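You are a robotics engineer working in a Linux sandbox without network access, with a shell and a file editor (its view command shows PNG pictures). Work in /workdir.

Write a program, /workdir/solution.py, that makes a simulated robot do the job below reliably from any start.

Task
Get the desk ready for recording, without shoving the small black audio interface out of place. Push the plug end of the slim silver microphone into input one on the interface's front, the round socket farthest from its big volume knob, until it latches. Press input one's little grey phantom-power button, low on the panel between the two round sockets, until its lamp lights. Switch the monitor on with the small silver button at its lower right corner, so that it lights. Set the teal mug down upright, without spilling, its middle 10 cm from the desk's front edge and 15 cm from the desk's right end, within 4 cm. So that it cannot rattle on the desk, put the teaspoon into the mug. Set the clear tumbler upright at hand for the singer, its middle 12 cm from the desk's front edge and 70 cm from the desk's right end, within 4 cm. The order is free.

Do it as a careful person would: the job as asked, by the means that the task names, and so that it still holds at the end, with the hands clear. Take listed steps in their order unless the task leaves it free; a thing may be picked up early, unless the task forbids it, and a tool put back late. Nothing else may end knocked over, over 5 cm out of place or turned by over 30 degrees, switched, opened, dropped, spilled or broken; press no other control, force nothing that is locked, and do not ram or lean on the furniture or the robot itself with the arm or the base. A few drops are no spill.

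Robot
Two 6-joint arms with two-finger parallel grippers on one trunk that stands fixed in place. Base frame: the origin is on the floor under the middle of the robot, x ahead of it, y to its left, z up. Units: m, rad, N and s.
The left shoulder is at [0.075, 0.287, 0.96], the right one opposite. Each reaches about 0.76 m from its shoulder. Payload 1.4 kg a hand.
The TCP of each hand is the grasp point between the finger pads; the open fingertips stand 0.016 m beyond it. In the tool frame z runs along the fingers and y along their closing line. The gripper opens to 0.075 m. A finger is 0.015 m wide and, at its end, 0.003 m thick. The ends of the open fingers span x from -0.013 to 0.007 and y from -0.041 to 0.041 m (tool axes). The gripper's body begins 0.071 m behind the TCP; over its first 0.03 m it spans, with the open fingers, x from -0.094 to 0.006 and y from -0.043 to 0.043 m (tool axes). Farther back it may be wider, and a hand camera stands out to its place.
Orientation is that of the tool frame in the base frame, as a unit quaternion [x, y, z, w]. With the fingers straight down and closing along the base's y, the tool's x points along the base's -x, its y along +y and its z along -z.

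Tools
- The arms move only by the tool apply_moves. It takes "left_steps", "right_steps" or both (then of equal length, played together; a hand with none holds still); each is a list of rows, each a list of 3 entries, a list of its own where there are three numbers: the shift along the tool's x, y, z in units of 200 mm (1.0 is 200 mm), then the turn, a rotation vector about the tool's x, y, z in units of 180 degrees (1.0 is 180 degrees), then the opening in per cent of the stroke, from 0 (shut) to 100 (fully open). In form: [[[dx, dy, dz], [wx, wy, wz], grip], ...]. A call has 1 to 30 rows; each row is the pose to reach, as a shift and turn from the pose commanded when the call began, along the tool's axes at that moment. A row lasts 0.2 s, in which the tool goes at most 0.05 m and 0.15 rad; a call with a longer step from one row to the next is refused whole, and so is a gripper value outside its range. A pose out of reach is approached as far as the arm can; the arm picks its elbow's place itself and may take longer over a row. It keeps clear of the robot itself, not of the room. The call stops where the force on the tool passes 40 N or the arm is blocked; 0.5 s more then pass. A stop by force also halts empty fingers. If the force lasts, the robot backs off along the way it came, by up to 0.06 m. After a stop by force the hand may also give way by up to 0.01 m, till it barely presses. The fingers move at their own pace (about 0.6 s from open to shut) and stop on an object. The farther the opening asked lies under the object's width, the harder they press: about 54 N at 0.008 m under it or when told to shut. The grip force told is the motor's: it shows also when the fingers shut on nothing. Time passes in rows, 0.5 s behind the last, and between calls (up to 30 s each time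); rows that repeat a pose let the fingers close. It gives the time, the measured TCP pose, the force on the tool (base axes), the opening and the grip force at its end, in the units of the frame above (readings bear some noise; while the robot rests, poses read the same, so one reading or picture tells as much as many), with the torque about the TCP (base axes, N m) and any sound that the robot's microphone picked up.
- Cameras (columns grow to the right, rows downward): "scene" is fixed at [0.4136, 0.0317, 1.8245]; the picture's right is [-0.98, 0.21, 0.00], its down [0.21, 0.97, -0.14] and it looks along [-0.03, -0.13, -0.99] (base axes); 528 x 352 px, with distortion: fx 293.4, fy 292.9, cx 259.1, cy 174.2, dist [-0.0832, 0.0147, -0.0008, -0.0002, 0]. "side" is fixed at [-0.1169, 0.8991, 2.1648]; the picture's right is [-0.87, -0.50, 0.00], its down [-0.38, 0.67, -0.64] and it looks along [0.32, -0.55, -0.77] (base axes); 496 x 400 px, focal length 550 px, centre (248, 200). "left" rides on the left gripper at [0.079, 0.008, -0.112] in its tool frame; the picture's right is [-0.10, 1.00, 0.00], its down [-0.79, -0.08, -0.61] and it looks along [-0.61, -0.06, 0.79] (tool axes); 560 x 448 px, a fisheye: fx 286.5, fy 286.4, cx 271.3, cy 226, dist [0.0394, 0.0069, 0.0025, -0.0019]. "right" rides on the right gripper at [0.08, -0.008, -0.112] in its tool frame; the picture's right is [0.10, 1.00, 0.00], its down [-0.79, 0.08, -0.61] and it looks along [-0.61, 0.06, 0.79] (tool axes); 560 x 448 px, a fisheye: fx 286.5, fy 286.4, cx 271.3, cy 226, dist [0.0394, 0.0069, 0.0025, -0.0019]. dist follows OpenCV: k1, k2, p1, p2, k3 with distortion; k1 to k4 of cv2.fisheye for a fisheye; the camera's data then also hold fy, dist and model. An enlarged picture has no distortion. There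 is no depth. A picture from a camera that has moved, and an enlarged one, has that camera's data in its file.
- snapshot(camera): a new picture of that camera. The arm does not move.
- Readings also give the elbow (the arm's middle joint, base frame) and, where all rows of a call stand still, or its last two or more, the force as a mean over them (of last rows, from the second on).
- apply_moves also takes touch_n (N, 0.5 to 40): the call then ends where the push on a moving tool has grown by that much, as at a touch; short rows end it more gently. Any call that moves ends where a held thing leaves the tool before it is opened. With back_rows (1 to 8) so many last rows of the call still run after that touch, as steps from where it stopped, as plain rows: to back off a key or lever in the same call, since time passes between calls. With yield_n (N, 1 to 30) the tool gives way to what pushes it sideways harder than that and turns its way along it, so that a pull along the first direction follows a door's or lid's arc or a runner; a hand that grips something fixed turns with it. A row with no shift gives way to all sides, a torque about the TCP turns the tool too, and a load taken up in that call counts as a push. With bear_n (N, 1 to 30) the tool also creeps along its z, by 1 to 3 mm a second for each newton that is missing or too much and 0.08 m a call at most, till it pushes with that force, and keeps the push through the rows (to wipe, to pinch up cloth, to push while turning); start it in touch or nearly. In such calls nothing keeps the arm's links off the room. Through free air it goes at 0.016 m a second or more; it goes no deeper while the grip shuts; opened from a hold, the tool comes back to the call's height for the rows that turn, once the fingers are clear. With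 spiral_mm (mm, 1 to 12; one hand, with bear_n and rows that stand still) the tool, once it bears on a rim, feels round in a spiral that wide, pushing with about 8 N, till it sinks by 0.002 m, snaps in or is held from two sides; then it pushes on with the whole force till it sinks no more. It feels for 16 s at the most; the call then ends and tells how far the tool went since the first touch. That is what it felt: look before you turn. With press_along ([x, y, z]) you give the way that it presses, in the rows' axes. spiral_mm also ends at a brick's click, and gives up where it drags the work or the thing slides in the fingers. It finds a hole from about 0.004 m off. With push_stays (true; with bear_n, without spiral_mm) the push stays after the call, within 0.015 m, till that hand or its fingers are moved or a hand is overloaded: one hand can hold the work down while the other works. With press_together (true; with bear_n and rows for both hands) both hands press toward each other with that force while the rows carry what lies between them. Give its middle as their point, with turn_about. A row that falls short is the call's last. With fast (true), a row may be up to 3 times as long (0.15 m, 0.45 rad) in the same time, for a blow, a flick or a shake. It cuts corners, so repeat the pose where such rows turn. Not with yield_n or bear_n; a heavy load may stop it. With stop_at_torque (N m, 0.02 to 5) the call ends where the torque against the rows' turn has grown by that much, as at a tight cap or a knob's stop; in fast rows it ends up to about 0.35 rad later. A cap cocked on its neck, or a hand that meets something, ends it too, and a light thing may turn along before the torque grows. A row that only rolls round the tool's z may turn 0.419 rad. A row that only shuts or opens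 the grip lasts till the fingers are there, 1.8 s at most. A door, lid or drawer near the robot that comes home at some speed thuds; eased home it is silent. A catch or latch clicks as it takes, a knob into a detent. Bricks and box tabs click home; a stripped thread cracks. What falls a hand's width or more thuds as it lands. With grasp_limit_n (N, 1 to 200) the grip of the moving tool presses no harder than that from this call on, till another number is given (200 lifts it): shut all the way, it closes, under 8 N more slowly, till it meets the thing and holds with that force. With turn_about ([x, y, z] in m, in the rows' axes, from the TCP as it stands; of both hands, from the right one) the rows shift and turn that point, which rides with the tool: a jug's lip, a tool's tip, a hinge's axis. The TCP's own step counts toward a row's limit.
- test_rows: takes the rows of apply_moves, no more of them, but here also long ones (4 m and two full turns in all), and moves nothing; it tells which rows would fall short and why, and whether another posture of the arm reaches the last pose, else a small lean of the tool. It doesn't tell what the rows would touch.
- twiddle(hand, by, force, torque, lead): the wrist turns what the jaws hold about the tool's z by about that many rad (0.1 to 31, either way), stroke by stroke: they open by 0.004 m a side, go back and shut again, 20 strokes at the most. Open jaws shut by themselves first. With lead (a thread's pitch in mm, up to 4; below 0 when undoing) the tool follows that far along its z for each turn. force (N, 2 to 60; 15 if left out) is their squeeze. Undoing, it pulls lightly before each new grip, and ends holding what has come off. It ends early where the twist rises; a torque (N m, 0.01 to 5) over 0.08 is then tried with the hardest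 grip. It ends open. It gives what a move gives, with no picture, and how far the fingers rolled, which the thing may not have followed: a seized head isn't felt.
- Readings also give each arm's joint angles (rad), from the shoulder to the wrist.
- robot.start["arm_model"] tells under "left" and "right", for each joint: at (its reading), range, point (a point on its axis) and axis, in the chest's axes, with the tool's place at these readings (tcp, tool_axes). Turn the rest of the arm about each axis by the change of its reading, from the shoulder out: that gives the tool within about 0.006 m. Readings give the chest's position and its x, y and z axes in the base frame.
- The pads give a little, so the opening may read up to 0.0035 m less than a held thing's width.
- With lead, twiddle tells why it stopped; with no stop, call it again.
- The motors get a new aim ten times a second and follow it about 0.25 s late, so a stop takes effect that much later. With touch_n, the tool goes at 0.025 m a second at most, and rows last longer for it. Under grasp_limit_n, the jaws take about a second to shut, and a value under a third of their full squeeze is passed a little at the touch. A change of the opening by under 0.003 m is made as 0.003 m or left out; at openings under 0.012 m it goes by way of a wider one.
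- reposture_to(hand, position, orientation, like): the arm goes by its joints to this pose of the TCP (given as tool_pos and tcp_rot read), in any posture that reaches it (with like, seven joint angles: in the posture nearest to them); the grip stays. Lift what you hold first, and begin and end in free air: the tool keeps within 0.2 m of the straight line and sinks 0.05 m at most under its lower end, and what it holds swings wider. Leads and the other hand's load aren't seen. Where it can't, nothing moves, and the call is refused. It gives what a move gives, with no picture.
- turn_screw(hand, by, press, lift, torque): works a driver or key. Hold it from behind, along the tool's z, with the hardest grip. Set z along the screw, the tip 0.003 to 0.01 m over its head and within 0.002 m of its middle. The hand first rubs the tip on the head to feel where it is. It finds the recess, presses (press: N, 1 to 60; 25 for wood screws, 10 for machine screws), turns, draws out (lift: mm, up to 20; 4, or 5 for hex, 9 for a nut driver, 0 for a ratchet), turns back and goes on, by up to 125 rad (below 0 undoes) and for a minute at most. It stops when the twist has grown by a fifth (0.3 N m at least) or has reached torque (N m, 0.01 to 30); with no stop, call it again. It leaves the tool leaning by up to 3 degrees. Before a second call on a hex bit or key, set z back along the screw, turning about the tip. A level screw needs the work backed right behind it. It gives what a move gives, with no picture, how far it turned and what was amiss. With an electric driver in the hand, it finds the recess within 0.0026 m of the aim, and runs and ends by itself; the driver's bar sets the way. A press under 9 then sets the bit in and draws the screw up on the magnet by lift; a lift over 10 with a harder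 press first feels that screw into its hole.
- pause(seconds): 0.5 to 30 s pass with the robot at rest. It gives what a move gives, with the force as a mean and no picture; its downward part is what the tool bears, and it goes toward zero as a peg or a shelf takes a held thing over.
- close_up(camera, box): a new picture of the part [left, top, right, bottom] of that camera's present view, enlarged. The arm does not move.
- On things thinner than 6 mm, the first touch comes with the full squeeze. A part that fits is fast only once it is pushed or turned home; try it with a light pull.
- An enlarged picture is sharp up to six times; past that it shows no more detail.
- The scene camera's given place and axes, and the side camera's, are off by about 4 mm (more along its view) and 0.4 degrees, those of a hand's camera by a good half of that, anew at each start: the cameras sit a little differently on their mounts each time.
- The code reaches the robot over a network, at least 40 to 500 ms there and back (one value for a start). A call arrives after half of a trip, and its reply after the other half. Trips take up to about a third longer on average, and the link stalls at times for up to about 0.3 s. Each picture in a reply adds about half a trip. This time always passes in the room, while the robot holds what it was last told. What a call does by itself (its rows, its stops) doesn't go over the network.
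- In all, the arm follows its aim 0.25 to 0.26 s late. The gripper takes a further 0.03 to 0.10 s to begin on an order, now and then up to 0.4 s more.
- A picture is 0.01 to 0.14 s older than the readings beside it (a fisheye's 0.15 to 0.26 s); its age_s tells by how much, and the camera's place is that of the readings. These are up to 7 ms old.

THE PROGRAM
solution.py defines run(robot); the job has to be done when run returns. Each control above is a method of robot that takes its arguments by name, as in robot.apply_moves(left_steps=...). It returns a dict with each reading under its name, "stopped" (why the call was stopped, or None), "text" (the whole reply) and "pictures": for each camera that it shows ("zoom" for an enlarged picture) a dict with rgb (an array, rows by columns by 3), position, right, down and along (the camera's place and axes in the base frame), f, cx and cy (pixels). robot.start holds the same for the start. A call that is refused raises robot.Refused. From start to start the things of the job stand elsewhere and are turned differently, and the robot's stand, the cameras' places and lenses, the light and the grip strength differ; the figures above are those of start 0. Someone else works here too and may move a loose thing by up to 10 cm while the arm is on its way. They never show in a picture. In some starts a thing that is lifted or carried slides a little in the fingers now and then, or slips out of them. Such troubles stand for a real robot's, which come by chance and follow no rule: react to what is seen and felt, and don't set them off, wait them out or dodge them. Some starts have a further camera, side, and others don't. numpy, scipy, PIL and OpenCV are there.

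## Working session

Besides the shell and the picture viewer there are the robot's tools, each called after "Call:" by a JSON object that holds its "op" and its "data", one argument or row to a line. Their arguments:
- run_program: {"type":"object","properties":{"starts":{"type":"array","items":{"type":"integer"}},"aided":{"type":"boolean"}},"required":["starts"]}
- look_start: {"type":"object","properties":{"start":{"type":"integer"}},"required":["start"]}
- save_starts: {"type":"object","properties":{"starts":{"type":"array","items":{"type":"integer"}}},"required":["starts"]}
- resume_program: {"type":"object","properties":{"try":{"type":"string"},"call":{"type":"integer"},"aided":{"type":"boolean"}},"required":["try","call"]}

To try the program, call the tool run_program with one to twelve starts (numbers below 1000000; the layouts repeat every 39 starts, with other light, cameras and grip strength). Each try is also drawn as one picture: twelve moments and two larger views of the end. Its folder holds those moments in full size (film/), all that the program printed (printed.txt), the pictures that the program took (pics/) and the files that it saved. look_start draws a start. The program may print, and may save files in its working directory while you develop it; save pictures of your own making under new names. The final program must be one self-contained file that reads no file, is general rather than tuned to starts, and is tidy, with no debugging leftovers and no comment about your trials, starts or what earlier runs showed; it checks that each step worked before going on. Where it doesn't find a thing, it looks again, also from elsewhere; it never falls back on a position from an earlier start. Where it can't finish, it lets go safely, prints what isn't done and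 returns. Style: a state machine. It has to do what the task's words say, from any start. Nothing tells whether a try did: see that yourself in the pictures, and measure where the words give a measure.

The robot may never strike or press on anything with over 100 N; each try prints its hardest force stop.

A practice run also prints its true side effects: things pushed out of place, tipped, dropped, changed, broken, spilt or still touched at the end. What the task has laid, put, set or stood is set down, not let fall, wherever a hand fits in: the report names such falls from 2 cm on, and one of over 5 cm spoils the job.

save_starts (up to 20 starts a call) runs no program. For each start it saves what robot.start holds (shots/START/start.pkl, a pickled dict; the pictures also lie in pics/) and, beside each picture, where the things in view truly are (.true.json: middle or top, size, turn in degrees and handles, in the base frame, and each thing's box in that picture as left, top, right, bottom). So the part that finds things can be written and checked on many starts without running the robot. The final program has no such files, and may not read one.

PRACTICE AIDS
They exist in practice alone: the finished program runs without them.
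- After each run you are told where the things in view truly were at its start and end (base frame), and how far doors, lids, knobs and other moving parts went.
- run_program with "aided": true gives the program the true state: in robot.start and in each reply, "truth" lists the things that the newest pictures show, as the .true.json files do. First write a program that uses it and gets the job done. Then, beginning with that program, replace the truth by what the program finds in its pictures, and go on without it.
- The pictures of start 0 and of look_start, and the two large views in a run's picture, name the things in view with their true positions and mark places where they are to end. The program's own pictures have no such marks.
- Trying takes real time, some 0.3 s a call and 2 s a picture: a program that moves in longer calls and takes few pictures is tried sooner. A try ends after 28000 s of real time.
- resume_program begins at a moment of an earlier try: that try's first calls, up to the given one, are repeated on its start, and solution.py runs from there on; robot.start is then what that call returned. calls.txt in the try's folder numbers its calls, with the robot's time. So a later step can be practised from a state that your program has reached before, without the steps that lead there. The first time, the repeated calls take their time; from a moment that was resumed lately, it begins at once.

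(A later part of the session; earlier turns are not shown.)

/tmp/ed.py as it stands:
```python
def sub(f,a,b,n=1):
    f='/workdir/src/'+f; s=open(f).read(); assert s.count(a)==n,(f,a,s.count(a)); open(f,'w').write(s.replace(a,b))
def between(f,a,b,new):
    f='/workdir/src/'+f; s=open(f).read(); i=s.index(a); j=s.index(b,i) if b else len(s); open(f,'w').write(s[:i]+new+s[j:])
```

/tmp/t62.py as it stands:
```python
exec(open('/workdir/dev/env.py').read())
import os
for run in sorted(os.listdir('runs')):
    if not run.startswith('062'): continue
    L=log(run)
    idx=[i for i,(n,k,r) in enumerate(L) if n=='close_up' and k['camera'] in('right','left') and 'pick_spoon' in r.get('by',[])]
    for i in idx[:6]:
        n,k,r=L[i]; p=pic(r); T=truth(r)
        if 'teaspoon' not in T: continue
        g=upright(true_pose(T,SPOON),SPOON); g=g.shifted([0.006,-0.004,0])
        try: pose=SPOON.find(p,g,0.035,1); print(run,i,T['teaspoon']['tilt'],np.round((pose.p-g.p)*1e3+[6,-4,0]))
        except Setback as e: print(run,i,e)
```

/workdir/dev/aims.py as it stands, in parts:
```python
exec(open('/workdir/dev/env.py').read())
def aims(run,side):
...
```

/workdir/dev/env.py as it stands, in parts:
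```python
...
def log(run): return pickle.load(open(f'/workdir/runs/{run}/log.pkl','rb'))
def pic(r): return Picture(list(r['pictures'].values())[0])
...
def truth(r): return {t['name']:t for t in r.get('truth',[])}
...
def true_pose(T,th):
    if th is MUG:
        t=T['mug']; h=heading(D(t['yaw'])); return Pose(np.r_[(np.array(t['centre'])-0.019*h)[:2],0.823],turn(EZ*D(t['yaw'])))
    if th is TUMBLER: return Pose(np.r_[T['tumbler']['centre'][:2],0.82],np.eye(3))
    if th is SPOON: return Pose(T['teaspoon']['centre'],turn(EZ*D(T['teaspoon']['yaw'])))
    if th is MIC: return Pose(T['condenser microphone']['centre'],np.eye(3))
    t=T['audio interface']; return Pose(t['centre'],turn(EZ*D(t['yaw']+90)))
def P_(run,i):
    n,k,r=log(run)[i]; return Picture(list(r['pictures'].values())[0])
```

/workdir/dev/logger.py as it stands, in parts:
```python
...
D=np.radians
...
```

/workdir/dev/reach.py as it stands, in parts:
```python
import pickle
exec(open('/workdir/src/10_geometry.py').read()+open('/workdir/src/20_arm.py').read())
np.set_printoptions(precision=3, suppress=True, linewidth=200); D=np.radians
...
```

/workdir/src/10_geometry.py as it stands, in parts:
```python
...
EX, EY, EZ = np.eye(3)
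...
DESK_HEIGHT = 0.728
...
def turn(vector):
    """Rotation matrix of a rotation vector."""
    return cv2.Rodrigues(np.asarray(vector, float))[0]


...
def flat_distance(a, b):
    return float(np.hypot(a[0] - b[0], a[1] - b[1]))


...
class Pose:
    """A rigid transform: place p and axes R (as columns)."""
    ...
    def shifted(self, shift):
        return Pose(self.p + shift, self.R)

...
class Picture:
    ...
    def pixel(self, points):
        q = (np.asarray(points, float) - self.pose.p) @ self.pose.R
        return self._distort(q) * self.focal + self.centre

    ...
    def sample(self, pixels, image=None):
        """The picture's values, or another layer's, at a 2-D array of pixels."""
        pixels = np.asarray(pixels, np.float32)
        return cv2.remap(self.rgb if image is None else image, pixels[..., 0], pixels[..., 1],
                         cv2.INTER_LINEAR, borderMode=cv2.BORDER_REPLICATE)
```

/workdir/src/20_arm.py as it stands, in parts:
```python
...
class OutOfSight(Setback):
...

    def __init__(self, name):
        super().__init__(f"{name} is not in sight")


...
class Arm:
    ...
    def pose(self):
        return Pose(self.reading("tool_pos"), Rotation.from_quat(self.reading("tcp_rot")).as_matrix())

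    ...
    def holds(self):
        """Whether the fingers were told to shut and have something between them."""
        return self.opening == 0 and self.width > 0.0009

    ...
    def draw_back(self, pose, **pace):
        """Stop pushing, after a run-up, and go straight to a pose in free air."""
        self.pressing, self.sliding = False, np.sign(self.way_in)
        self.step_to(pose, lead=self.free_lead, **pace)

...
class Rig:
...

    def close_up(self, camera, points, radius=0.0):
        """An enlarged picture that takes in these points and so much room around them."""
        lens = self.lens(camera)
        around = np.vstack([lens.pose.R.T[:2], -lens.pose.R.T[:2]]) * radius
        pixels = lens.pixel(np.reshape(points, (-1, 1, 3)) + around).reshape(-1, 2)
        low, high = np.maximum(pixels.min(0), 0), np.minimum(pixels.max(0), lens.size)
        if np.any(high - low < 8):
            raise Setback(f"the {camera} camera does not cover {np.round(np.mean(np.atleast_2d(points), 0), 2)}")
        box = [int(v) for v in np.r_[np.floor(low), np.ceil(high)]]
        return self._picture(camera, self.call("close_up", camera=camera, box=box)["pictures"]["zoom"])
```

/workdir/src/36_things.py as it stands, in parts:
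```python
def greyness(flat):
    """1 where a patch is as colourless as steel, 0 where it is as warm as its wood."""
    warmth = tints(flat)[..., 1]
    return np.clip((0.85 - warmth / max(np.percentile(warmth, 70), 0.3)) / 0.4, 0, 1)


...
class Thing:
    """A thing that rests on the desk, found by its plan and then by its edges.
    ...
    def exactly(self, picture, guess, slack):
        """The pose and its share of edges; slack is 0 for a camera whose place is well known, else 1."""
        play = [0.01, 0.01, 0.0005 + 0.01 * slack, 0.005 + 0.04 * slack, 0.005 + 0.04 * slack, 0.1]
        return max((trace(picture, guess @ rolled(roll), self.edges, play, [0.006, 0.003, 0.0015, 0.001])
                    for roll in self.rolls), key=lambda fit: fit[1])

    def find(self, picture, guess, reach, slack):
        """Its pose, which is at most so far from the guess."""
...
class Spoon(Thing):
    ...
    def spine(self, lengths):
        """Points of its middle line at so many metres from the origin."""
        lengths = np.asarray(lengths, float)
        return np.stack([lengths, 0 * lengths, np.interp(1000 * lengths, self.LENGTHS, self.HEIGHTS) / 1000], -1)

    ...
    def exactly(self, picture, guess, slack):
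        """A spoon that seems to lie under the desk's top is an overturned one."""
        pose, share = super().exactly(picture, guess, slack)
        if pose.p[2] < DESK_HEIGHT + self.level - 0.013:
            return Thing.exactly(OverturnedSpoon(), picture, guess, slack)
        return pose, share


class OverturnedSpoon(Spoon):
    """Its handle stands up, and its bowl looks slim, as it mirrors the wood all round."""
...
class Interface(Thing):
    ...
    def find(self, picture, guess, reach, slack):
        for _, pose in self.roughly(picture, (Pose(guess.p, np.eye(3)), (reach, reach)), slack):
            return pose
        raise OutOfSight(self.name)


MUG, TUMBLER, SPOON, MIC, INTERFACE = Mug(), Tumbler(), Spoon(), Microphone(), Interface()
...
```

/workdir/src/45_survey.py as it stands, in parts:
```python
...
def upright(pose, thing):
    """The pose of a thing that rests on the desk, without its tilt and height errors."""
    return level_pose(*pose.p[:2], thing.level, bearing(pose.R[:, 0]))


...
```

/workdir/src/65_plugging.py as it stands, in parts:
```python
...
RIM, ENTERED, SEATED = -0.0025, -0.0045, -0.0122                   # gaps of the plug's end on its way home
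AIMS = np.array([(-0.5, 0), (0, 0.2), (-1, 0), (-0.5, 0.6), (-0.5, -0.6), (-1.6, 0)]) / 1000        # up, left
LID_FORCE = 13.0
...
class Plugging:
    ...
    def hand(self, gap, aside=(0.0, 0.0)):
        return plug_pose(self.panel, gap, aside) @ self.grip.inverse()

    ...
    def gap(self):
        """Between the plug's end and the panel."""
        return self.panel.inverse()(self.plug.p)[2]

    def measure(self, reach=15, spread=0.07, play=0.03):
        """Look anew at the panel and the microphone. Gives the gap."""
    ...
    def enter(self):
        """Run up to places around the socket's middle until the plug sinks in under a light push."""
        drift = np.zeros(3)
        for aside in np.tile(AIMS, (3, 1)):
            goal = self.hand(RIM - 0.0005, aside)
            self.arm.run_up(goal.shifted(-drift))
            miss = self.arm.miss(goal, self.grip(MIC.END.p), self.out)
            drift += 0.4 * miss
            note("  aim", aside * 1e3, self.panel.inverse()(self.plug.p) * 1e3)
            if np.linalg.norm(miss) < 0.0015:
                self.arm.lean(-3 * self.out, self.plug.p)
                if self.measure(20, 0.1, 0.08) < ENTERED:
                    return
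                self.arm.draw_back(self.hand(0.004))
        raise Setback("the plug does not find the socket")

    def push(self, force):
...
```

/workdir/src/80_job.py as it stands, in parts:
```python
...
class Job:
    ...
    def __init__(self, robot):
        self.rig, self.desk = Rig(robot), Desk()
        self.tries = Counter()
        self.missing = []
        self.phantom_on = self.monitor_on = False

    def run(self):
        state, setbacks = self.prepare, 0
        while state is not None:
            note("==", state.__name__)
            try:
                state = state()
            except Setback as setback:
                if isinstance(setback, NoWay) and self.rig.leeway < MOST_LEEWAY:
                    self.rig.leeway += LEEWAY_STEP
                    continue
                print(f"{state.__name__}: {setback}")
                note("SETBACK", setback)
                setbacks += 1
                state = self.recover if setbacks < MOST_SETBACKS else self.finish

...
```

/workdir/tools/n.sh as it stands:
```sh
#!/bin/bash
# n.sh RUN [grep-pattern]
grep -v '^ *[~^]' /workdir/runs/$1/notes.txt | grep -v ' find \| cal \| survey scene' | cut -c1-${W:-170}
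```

View /workdir/view/a.png

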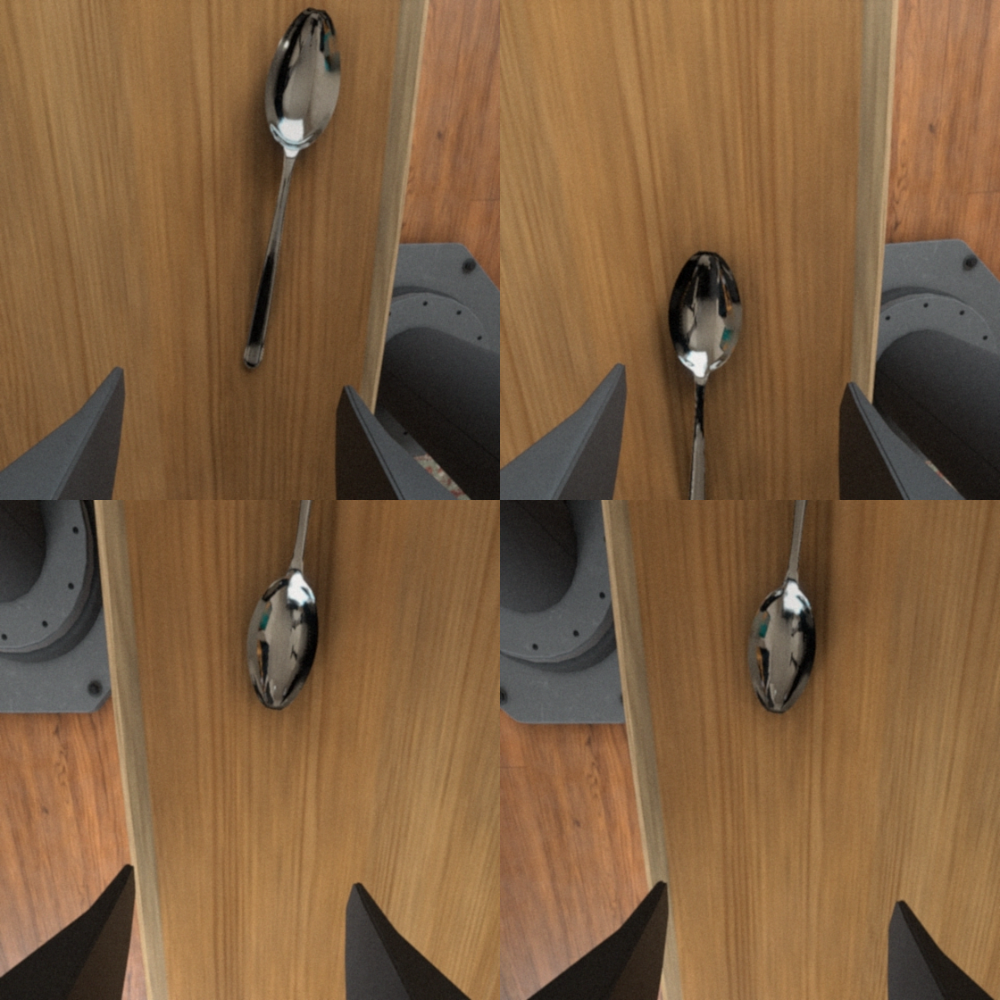

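```bash
cd /workdir && grep -B6 "teaspoon is not in sight" runs/068_start320/notes.txt runs/068_start326/notes.txt | cut -d: -f2- | cut -d- -f2- | cut -c1-130; for s in 325 321; do W=150 tools/n.sh 068_start$s | sed -n '/== plug_in/,/snap/p' | sed -E 's/<box //'; done
```

```text
#85 t113 find the microphone 0 0.994
#85 t113 survey scene microphone [0.331 0.153 0.738]y-0 err [-0.5 2.9] 0
#85 t113 == choose
#85 t113 == put_spoon_in_mug
#89 t126 find the teaspoon 1 0.7
#91 t128 find the teaspoon 1 0.167
#91 t128 SETBACK the teaspoon is not in sight
-
#22 t20 find the microphone 0 1
#22 t20 survey scene microphone [0.276 0.256 0.738]y0 err [-5.8 6.1] 0
#22 t20 == choose
#22 t20 == put_spoon_in_mug
#26 t37 find the teaspoon 1 0.667
#28 t40 find the teaspoon 1 0.417
#28 t40 SETBACK the teaspoon is not in sight
#156 t278 == plug_in
#160 t287 mic [-2.4 -0.6 -5.2] [13.6 0.4 -0.2]
#164 t297 grip [ 1.084 -0.609 -0.538] [12.8 0.6 -0.5]
#167 t300 held microphone 0.835 [ 2.3 -1.  0.1] [-1. -1. 0.] 0.0184
#169 t305 plug [-20.3 23.3 28. ] [ 4. 1. -0.] 0.917 [0.55, -0.055, 0.762] y-85.0 t90>
#171 t308 plug [-1. -0.7 21.6] [-0. 0. -1.] 0.923 [0.55, -0.056, 0.762] y-84.0 t90>
#173 t313   line [-0.1 -2.4 0.3]
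#175 t317   line [-0.333 -0.146 -0.065]
#176 t317 plug [ 1.8 -0.3 5.9] [ 0. -0. -0.] 0.905 [0.55, -0.056, 0.762] y-84.0 t90>
#178 t322   aim [-0.5 0. ] [ 0.9 1.1 -2.9]
#180 t326   aim [0. 0.2] [-1.3 -0. -2.7]
#182 t328 plug [-1.9 0. -2.8] [0. 0. 0.] 0.907 [0.55, -0.056, 0.762] y-84.0 t90>
#185 t335   aim [-1. 0.] [-0.2 -2.4 -1.8]
#187 t336 plug [-1.2 -1.8 -2.5] [0. 0. 0.] 0.914 [0.551, -0.057, 0.762] y-84.0 t90>
#190 t343   aim [-0.5 0.6] [-0.407 -0.596 -0.982]
#192 t345 plug [-1.  0.4 -2.7] [-0. 0. -0.] 0.908 [0.551, -0.057, 0.762] y-84.0 t90>
#195 t352   aim [-0.5 -0.6] [ 1.3 -0.1 -1.6]
#197 t354 plug [ 0.3 0.7 -2.5] [ 0. -0. -0.] 0.926 [0.551, -0.058, 0.762] y-84.0 t90>
#200 t360   aim [-1.6 0. ] [-1.7 -2.1 -1.3]
#202 t364   aim [-0.5 0. ] [-0.201 -0.677 -1.21 ]
#204 t366 plug [-1.1 -0.3 -2.6] [-0. 0. 0.] 0.926 [0.551, -0.058, 0.761] y-84.0 t90>
#207 t373   aim [0. 0.2] [ 1.2 0.3 -1.7]
#209 t375 plug [ 0.2 0.9 -2.4] [0. 0. 0.] 0.927 [0.551, -0.059, 0.761] y-84.0 t90>
#212 t381   aim [-1. 0.] [-0.583 -1.401 -0.68 ]
#214 t383 plug [-1.7 -0.9 -2.6] [ 0. 0. -0.] 0.92 [0.551, -0.06, 0.761] y-84.0 t90>
#217 t390   aim [-0.5 0.6] [ 0.512 0.004 -1.498]
#219 t392 plug [-0.5 0.2 -6.1] [-0. -1. -0.] 0.915 [0.551, -0.061, 0.761] y-84.0 t89>
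#220 t394   ! snap  ['glide', 'aim_joints', 'lean', 'push']
#188 t347 == plug_in
#192 t356 mic [ 6.8 -0.6 5.6] [ 9.1 -2.8 1.1]
#196 t365 grip [-0.151 0.238 -0.576] [11.1 -3.  1.2]
#199 t369 held microphone 0.818 [-0.514 0.03  0.147] [-3. -1. 0.] 0.0184
#201 t373 plug [-28.8  7.6 26.1] [11. 2. 2.] 0.842 [0.5, -0.055, 0.762] y-84.0 t90>
#203 t377 plug [ 1.2 -2.8 23.5] [1. 0. 0.] 0.909 [0.5, -0.055, 0.762] y-84.0 t90>
#205 t382   line [-4.3 3.3 -3.3]
#207 t386   line [ 1.4 -1.9 0.9]
#209 t390   line [-0.45 -0.166 0.154]
#210 t390 plug [1.3 0.4 4.7] [-0. 0. -0.] 0.89 [0.5, -0.055, 0.762] y-84.0 t90>
#212 t394   aim [-0.5 0. ] [-1.3 -1.2 -3. ]
#214 t396 plug [-0.8 -0.9 -2.3] [ 0. 0. -0.] 0.893 [0.501, -0.055, 0.762] y-84.0 t90>
#217 t403   aim [0. 0.2] [-0.648 -0.895 -1.216]
#219 t405 plug [-2.1 -0.3 -2.3] [ 1. 0. -0.] 0.899 [0.501, -0.055, 0.762] y-84.0 t90>
#222 t411   aim [-1. 0.] [-0. -1.5 -1. ]
#224 t413 plug [-0.6 -0.7 -2.4] [0. 0. 0.] 0.893 [0.501, -0.055, 0.762] y-85.0 t90>
#227 t420   aim [-0.5 0.6] [-1.451 -1.134 -1.039]
#229 t422 plug [-2.7 -0.4 -2.2] [ 0. 0. -0.] 0.899 [0.501, -0.055, 0.762] y-85.0 t90>
#232 t428   aim [-0.5 -0.6] [ 0.636 -0.752 -1.116]
#234 t430 plug [-0.5 0.3 -7.7] [-1. -1. 0.] 0.918 [0.501, -0.056, 0.762] y-84.0 t89>
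#235 t433   ! snap  ['glide', 'aim_joints', 'lean', 'push']
```

```bash
cd /workdir && grep -h "trial P 0\|trial P 1" runs/066*/notes.txt | cut -d' ' -f4- | awk '{n=gsub(/c/,"c"); k=$1" "$2" stages="NF; print n, $0}' | awk '$1!=1' | cut -c1-120; echo; grep -h "trial P 0" runs/066*/notes.txt | wc -l;  grep -h "trial M" runs/066*/notes.txt | cut -d' ' -f4- | awk '{l=$0; sub(/\[.*/,"",l); n=gsub(/c/,"c",l); print $2, n, $4}' | sort | uniq -c; grep -h "trial M 0" runs/066*/notes.txt | grep -E "MISS|cc" | cut -d' ' -f4- | cut -c1-120
```

```text
2 P 0 1 - F1.3 1.2 -1.0cc 28.4 [0.028 0.357]
2 P 1 1 - F0.9 0.9 -1.1cc 29.0 [-0.824 0.678]
0 P 1 1 - F0.9 -0.4 -1.4 -1.8 -1.8 -1.9 -2.5 -2.6 28.5 [1.2 1.7]
2 P 0 1 - F1.1 1.3 -0.5cc 28.9 [0.302 0.257]
2 P 0 1 - F1.3 1.3 -0.2 -1.4cc 28.9 [-0.04 -0.747]
2 P 0 1 - F0.8 1.2 -0.4cc 27.7 [ 0.578 -0.093]
2 P 1 1 - F1.0 0.7 -1.4cc 29.2 [-1.009 0.608]
2 P 1 1 - F1.2 0.9 -1.0cc 27.5 [0.626 0.645]
2 P 1 1 - F1.2 1.3 -1.1cc 28.6 [ 0.632 -0.516]

96
      5 0 1 MISS
    159 0 1 ok
      5 0 2 MISS
      6 0 2 ok
      1 0 3 MISS
      1 1 0 ok
      9 1 1 MISS
    155 1 1 ok
      7 1 2 MISS
      4 1 2 ok
      1 2 0 MISS
     15 2 1 MISS
    144 2 1 ok
     11 2 2 MISS
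      5 2 2 ok
M 0 1 ok F1.8 1.3 -0.3 -0.6 -0.8 -2.0cc 35.4 [-0.5 1.9]
M 0 1 MISS F2.1 1.5 -0.5 -1.3cc 35.2 [-1.034 1.472]
M 0 1 MISS F2.9 0.9 -2.6c 35.1 [-1.2 2.2]
M 0 1 ok F2.6 0.5 -2.0 -2.7cc 34.5 [-1.2 4.2]
M 0 1 MISS F2.7 1.1 -2.6ccc 34.6 [-0.8 1.9]
M 0 1 MISS F2.6 1.7 -2.0 -2.5 -2.9cc 35.1 [-1.6 6. ]
M 0 1 MISS F2.7 1.3 -2.0 -2.1c 35.0 [-1.5 4. ]
M 0 1 ok F3.2 0.2 -2.6cc 34.7 [-2.  2.6]
M 0 1 MISS F3.0 1.5 -2.6cc 34.7 [-1.4 3.2]
M 0 1 MISS F2.9 1.0 -2.1c 34.3 [-1.3 1.9]
M 0 1 ok F3.0 2.0 -2.2cc 35.9 [-1.9 2.7]
M 0 1 ok F3.2 1.0 -2.8cc 35.2 [-1.7 4.1]
M 0 1 MISS F2.2 0.8 -0.3 -1.3cc 35.9 [-0.413 0.531]
M 0 1 MISS F2.1 1.8 -0.4cc 36.6 [0.724 0.823]
M 0 1 ok F3.3 0.7 -2.1cc 35.6 [-1.  2.5]
M 0 1 MISS F2.8 1.0 -1.7c 34.8 [-1.7 1.1]
M 0 1 MISS F2.3 0.6 -1.6c 33.9 [-0.234 0.129]
```

```bash
cd /workdir && cat > /tmp/t64.py <<'EOF'
import glob,re,numpy as np,cv2
ok=[];bad=[];N=[];T=[];pairs=[]
for f in sorted(glob.glob('/workdir/runs/0*/notes.txt')):
    if f.split('/')[3][:3] not in('037','041','046','050','062','068'): continue
    L=open(f).read().split('\n'); last=None;n=0;t0=None
    for l in L:
        m=re.match(r'#\d+ t(\d+) +(\w+|!) ?(.*)',l)
        if not m: continue
        t,k,rest=int(m[1]),m[2],m[3]
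        V=[np.array(x.split(),float) for x in re.findall(r'\[([-\d. e]+)\]',rest)]
        if k=='aim':
            n+=1; last=V; t0=t0 or t
        elif k=='plug' and last is not None:
            (ok if V[0][2]<-4.5 else bad).append(V[0]); pairs.append((last[1],V[0],last[0]))
            if V[0][2]<-4.5: N.append(n); T.append(t-t0+4); n=0; t0=None
            last=None
ok=np.array(ok);bad=np.array(bad)
print(len(ok),len(bad),'attempts',np.bincount(N),'mean time',np.mean(T))
print('ok mean',ok.mean(0),ok.std(0))
im=np.full((600,1200,3),255,np.uint8)
for k in range(-3,4):
  for o in (0,600):
    cv2.line(im,(o+300+100*k,0),(o+300+100*k,600),(220,220,220)); cv2.line(im,(o,300+100*k),(o+600,300+100*k),(220,220,220))
for P,c in((bad,(0,0,255)),(ok,(0,160,0))):
    for p in P: cv2.circle(im,(int(300+100*p[0]),int(300-100*p[1])),4,c,-1)
for a,b,_ in pairs: cv2.circle(im,(int(900+100*a[0]),int(300-100*a[1])),4,(0,160,0) if b[2]<-4.5 else (0,0,255),-1)
cv2.imwrite('/workdir/view/a.png',im)
d=np.array([(b-a)[:2] for a,b,_ in pairs if b[2]>-4.5]); print('shift from run-up reading to measured',d.mean(0),d.std(0))
e=np.array([a[:2]-[-c[1],c[0]] for a,b,c in pairs]); print('runup miss',e.mean(0),e.std(0))
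EOF
python3 /tmp/t64.py
```

```text
63 153 attempts [ 0 17 11 15  1  7  3  3  0  0  1  0  0  2  0  1  0  1  0  1] mean time 26.682539682539684
ok mean [-0.35396825  0.32539683 -7.03650794] [0.27186913 0.57871457 1.4600828 ]
shift from run-up reading to measured [-0.54764052  0.49581046] [0.8076605 0.5418733]
runup miss [ 0.06711111 -0.19597685] [0.62408587 0.57526431]
```

View /workdir/view/a.png

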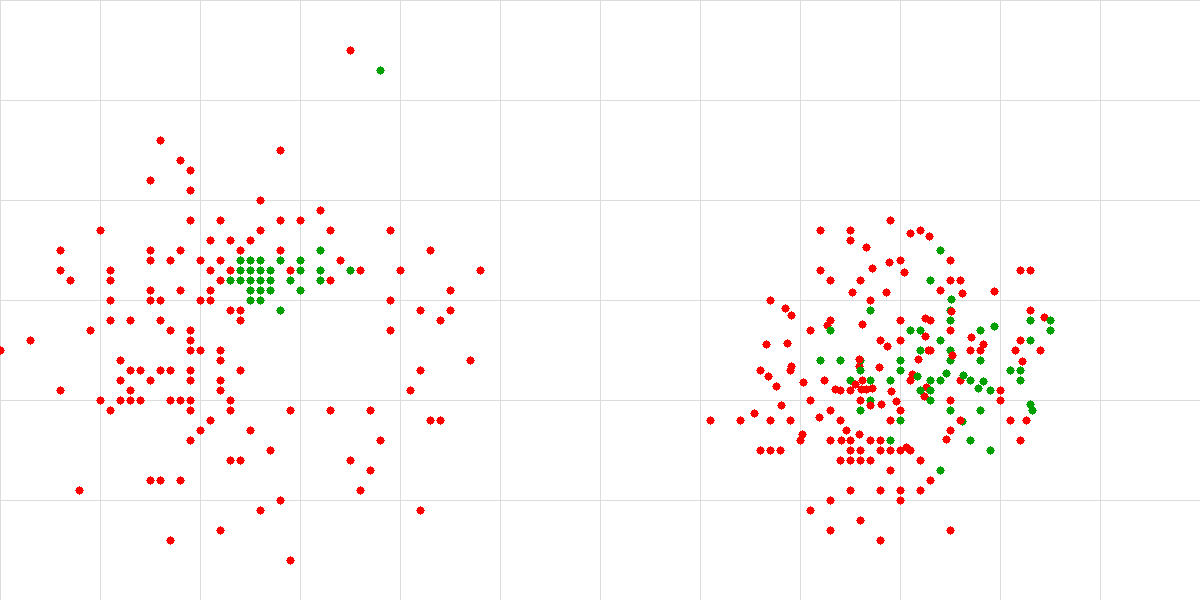

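```bash
cd /workdir && cat > /tmp/t65.py <<'EOF'
import glob,re,numpy as np
G=[]
for f in sorted(glob.glob('/workdir/runs/0*/notes.txt')):
    if f.split('/')[3][:3] not in('037','041','046','050','062','068'): continue
    L=open(f).read().split('\n'); last=None; g=[]
    for l in L:
        m=re.match(r'#\d+ t(\d+) +(\w+|!) ?(.*)',l)
        if not m: continue
        t,k,rest=int(m[1]),m[2],m[3]
        V=[np.array(x.split(),float) for x in re.findall(r'\[([-\d. e]+)\]',rest)]
        if k=='aim': last=V
        elif k=='plug' and last is not None:
            g.append(np.r_[last[1][:2],V[0][:2],V[0][2]<-4.5,-last[0][1],last[0][0],last[1][2]]); last=None
            if V[0][2]<-4.5: G.append(np.array(g)); g=[]
first=np.array([g[0] for g in G]); later=np.vstack([g[1:] for g in G if len(g)>1])
for n,A in (('first',first),('later',later)):
    f=A[A[:,4]==0]; d=f[:,2:4]-f[:,:2]; print(n,len(A),'succ',A[:,4].mean().round(2),'d',d.mean(0).round(2),d.std(0).round(2),'m',f[:,2:4].mean(0).round(2),f[:,2:4].std(0).round(2),'r ok',A[A[:,4]==1][:,:2].mean(0).round(2),'r all',A[:,:2].mean(0).round(2),'depth',A[:,7].mean().round(1))
W=[];P=[]
for g in G:
    f=g[1:][g[1:,4]==0]; d=f[:,2:4]-f[:,:2]
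    if len(d)>1: W.append((d-d.mean(0))*np.sqrt(len(d)/(len(d)-1))); 
    f=g[g[:,4]==0]; d=f[:,2:4]-f[:,:2]
    if len(d)>1: P.append(np.r_[d[0],d[1]])
print('within',np.vstack(W).std(0)); P=np.array(P); print('corr first/second',np.corrcoef(P[:,0],P[:,2])[0,1],np.corrcoef(P[:,1],P[:,3])[0,1])
# success against predicted distance
for name,A in (('first',first),('later',later)):
  best=[]
  for cx in np.arange(-1,1.3,0.2):
    for cy in np.arange(-1.4,0.8,0.2):
        w=np.exp(-((A[:,0]-cx)**2+(A[:,1]-cy)**2)/2/0.45**2); best.append(((w@A[:,4]+0.3)/(w.sum()+1.5),cx,cy,w.sum()))
  print(name,np.round(sorted(best)[-3:],2))
for g in G:
    if len(g)>5: print(np.round(g[:,2:4]-g[:,:2],1).T)
EOF
python3 /tmp/t65.py
```

```text
first 63 succ 0.33 d [0.14 0.01] [0.52 0.5 ] m [ 0.22 -0.62] [0.93 0.99] r ok [ 0.03 -0.53] r all [ 0.07 -0.6 ] depth -2.6
later 153 succ 0.27 d [-0.81  0.68] [0.74 0.44] m [-1.02 -0.17] [0.95 0.82] r ok [ 0.59 -0.77] r all [ 0.01 -0.83] depth -1.5
within [0.71516613 0.44269467]
corr first/second 0.008403871938910842 0.08758493064686376
first [[ 0.52 -0.2  -0.6  16.31]
 [ 0.52 -0.4  -0.8  15.9 ]
 [ 0.53 -0.4  -0.6  15.35]]
later [[ 0.62  1.2  -1.2  15.71]
 [ 0.63  1.2  -1.4  11.57]
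 [ 0.63  1.   -1.2  20.61]]
[[-0.6 -0.6 -1.3 -1.1 -0.7 -1.  -0.8 -1.  -0.9]
 [-0.1  0.5  0.9  0.9  0.2  0.7  0.7  0.6  0.6]]
[[-0.1 -0.7 -0.3 -1.3 -1.  -1.1 -1.2 -1.2 -1.3 -1.4 -0.8 -1.6 -0.6 -1.2
  -1.1 -1.8 -0.6 -0.6]
 [ 0.8  0.5  0.1  0.8  0.8  1.  -0.   1.3  1.   0.8  1.1  0.7  0.7  0.5
   1.1  0.9  0.8  1.1]]
[[-0.4 -0.7 -0.9 -0.6 -1.6 -0.8 -0.9 -0.6 -1.  -0.7 -0.9 -0.9 -0.7 -0.4
  -1.7]
 [-0.1  0.6  0.6  0.3  0.8  0.4  0.5  0.2  0.4  0.7  0.7  0.5  0.4  0.4
   1.2]]
[[-0.2 -0.5 -1.  -0.4 -0.9 -0.6 -0.8 -0.4  5.6 -0.5 -0.8 -0.9]
 [ 0.2  0.3  1.   0.5  0.2  0.5  0.3  0.9  2.2  0.2  0.8  0.6]]
[[-0.1 -1.2 -1.2 -1.5 -1.1 -1.  -0.  -1.6 -1.1 -1.2 -1.1 -1.4 -1.4]
 [ 0.7  0.3  0.8  0.1  1.1  0.8  3.1  1.6  0.6  0.4  0.5  0.4  1.1]]
[[ 0.  -0.8 -1.2 -0.3 -0.8 -0.5 -0.7]
 [-0.4  0.8  0.6  0.5  0.6  0.8  0.7]]
[[ 0.8 -0.9 -0.9 -0.8 -0.9 -0.5]
 [ 0.4  0.7  0.8  0.7  0.9  1.2]]
[[-0.6 -1.  -0.6 -1.  -0.9 -1.  -1.1 -1. ]
 [ 0.   0.6  1.   0.8  0.4  0.6  0.5  0.2]]
```

```bash
cd /workdir && cat > /tmp/e4.py <<'EOF'
exec(open('/tmp/ed.py').read())
sub('65_plugging.py', "AIMS = np.array([(-0.5, 0), (0, 0.2), (-1, 0), (-0.5, 0.6), (-0.5, -0.6), (-1.6, 0)]) / 1000        # up, left",
 "AIMS = np.array([(-0.5, 0.1), (-0.5, 0.1), (-0.2, 0), (-0.8, 0), (-0.5, 0.5), (-0.5, -0.4)]) / 1000        # up, left")
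sub('65_plugging.py', '''                self.arm.draw_back(self.hand(0.004))
        raise''', '''                self.arm.draw_back(self.hand(0.004))
                self.measure()                    # under a push, the joints' play falsifies the hand's pose
        raise''')
sub('20_arm.py', '''    def __init__(self, name):
        super().__init__(f"{name} is not in sight")
''', '''    def __init__(self, thing):
        super().__init__(f"{thing.name} is not in sight")
        self.thing = thing
''')
sub('80_job.py', '''                print(f"{state.__name__}: {setback}")
''', '''                if isinstance(setback, OutOfSight):
                    self.desk.places.pop(setback.thing, None)
                print(f"{state.__name__}: {setback}")
''')
EOF
python3 /tmp/e4.py; sed -i -E 's/OutOfSight\((self|thing|BEZEL)\.name\)/OutOfSight(\1)/' src/*.py; grep -n "OutOfSight(" src/*.py
cat > /tmp/t66.py <<'EOF'
exec(open('/workdir/dev/env.py').read())
import os
from multiprocessing import Pool
def steel(p,pose):
    px=p.pixel(pose(SPOON.spine(np.linspace(-0.06,0.015,16))))
    g=p.sample(px,greyness(p.rgb).astype(np.float32)); h=p.holds(px)
    return g[h].mean() if h.any() else np.nan
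def one(run):
    out=[]; L=log(run); T={}
    for i,(n,k,r) in enumerate(L):
        T.update(truth(r))
        if n!='close_up' or 'look_at' not in r['by'] or 'teaspoon' not in truth(r): continue
        if not any(l.startswith(f'#{i} ') and 'find the teaspoon' in l for l in NOTES[run]): continue
        t=T['teaspoon']
        if t['centre'][2]>0.745: continue
        p=pic(r); g=upright(true_pose(T,SPOON),SPOON); slack=int(k['camera'] in('left','right'))
        try: pose=SPOON.find(p,g,0.025,slack)
        except Setback: continue
        if flat_distance(pose.p,g.p)>0.03 or pose.gap(g)[1]>0.6: continue
        wrong=g@Pose([0.088,0,0],turn(EZ*np.pi)); q,share=SPOON.exactly(p,wrong.shifted(pose.p-g.p),slack)
        out.append((k['camera'],steel(p,pose),steel(p,q),share))
        if len(out)>5: break
    return out
runs=[r for r in sorted(os.listdir('runs')) if r[:3] in('062','068')]
NOTES={r:open(f'runs/{r}/notes.txt').read().split('\n') for r in runs}
R=sum(Pool(2).map(one,runs),[])
for cam in('scene','side','right','left'):
    A=np.array([r[1:] for r in R if r[0]==cam])
    if len(A): print(cam,len(A),'right',np.sort(A[:,0])[:8].round(2),'wrong',np.sort(np.nan_to_num(A[:,1]))[-8:].round(2),'wrong share',np.sort(A[:,2])[-6:].round(2))
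EOF
time python3 /tmp/t66.py
```

```text
src/20_arm.py:33:class OutOfSight(Setback):
src/30_faces.py:118:        raise OutOfSight(self)
src/36_things.py:65:            raise OutOfSight(self)
src/36_things.py:299:        raise OutOfSight(self)
src/40_desk.py:24:            raise OutOfSight(thing)
src/60_buttons.py:112:    raise OutOfSight(BEZEL)
scene 41 right [1. 1. 1. 1. 1. 1. 1. 1.] wrong [0.2  0.21 0.22 0.27 0.33 0.7  0.84 0.84] wrong share [0.7  0.7  0.76 0.78 0.84 0.86]
right 72 right [0.8  0.96 0.98 0.99 0.99 0.99 0.99 0.99] wrong [0.56 0.61 0.63 0.66 0.67 1.   1.   1.  ] wrong share [0.65 0.67 0.67 0.67 0.68 0.69]
real	1m0.584s
user	1m54.439s
sys	0m4.238s
```

```bash
cd /workdir && cat > /tmp/e5.py <<'EOF'
exec(open('/tmp/ed.py').read())
between('36_things.py', '''        """A spoon that seems to lie under''', "class OverturnedSpoon", '''        """A spoon that seems to lie under the desk's top is an overturned one. Its handle must show as steel."""
        form, (pose, share) = self, super().exactly(picture, guess, slack)
        if pose.p[2] < DESK_HEIGHT + self.level - 0.013:
            form = OverturnedSpoon()
            pose, share = Thing.exactly(form, picture, guess, slack)
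        handle = picture.pixel(pose(form.spine(np.linspace(-0.06, 0.015, 16))))
        wooden = (picture.sample(handle, greyness(picture.rgb)) < 0.5) & picture.holds(handle)
        return pose, share * (wooden.mean() < 0.4)


''')
EOF
python3 /tmp/e5.py; grep -n "def sample" -A12 src/10_geometry.py; python3 /tmp/t62.py | head -12; cat > /tmp/t67.py <<'EOF'
exec(open('/workdir/dev/env.py').read())
p=P_('068_start319',37)
try: print(SPOON.find(p,Pose([0.316,-0.226,0.735],turn(EZ*D(-100))),0.035,0).p)
except Setback as e: print(e)
EOF
python3 /tmp/t67.py
```

```text
150:    def sample(self, pixels, image=None):
151-        """The picture's values, or another layer's, at a 2-D array of pixels."""
152-        pixels = np.asarray(pixels, np.float32)
153-        return cv2.remap(self.rgb if image is None else image, pixels[..., 0], pixels[..., 1],
154-                         cv2.INTER_LINEAR, borderMode=cv2.BORDER_REPLICATE)
062_start235 26 0 [-0.  3.  1.]
062_start235 28 4 [ 1.  5. -4.]
062_start235 46 0 [-0.  4.  2.]
062_start235 48 0 [-1.  5. -0.]
062_start236 26 0 [-2. -2. -2.]
062_start236 28 0 [ -0.  -5. -11.]
062_start237 26 0 [-6.  2.  4.]
062_start237 28 0 [-6.  2.  3.]
062_start238 26 0 [-4.  6. -1.]
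062_start238 28 0 [-2.  6. -3.]
062_start238 54 176 [-7.  5. -6.]
062_start238 56 176 [-3.  6. -0.]
the teaspoon is not in sight
```

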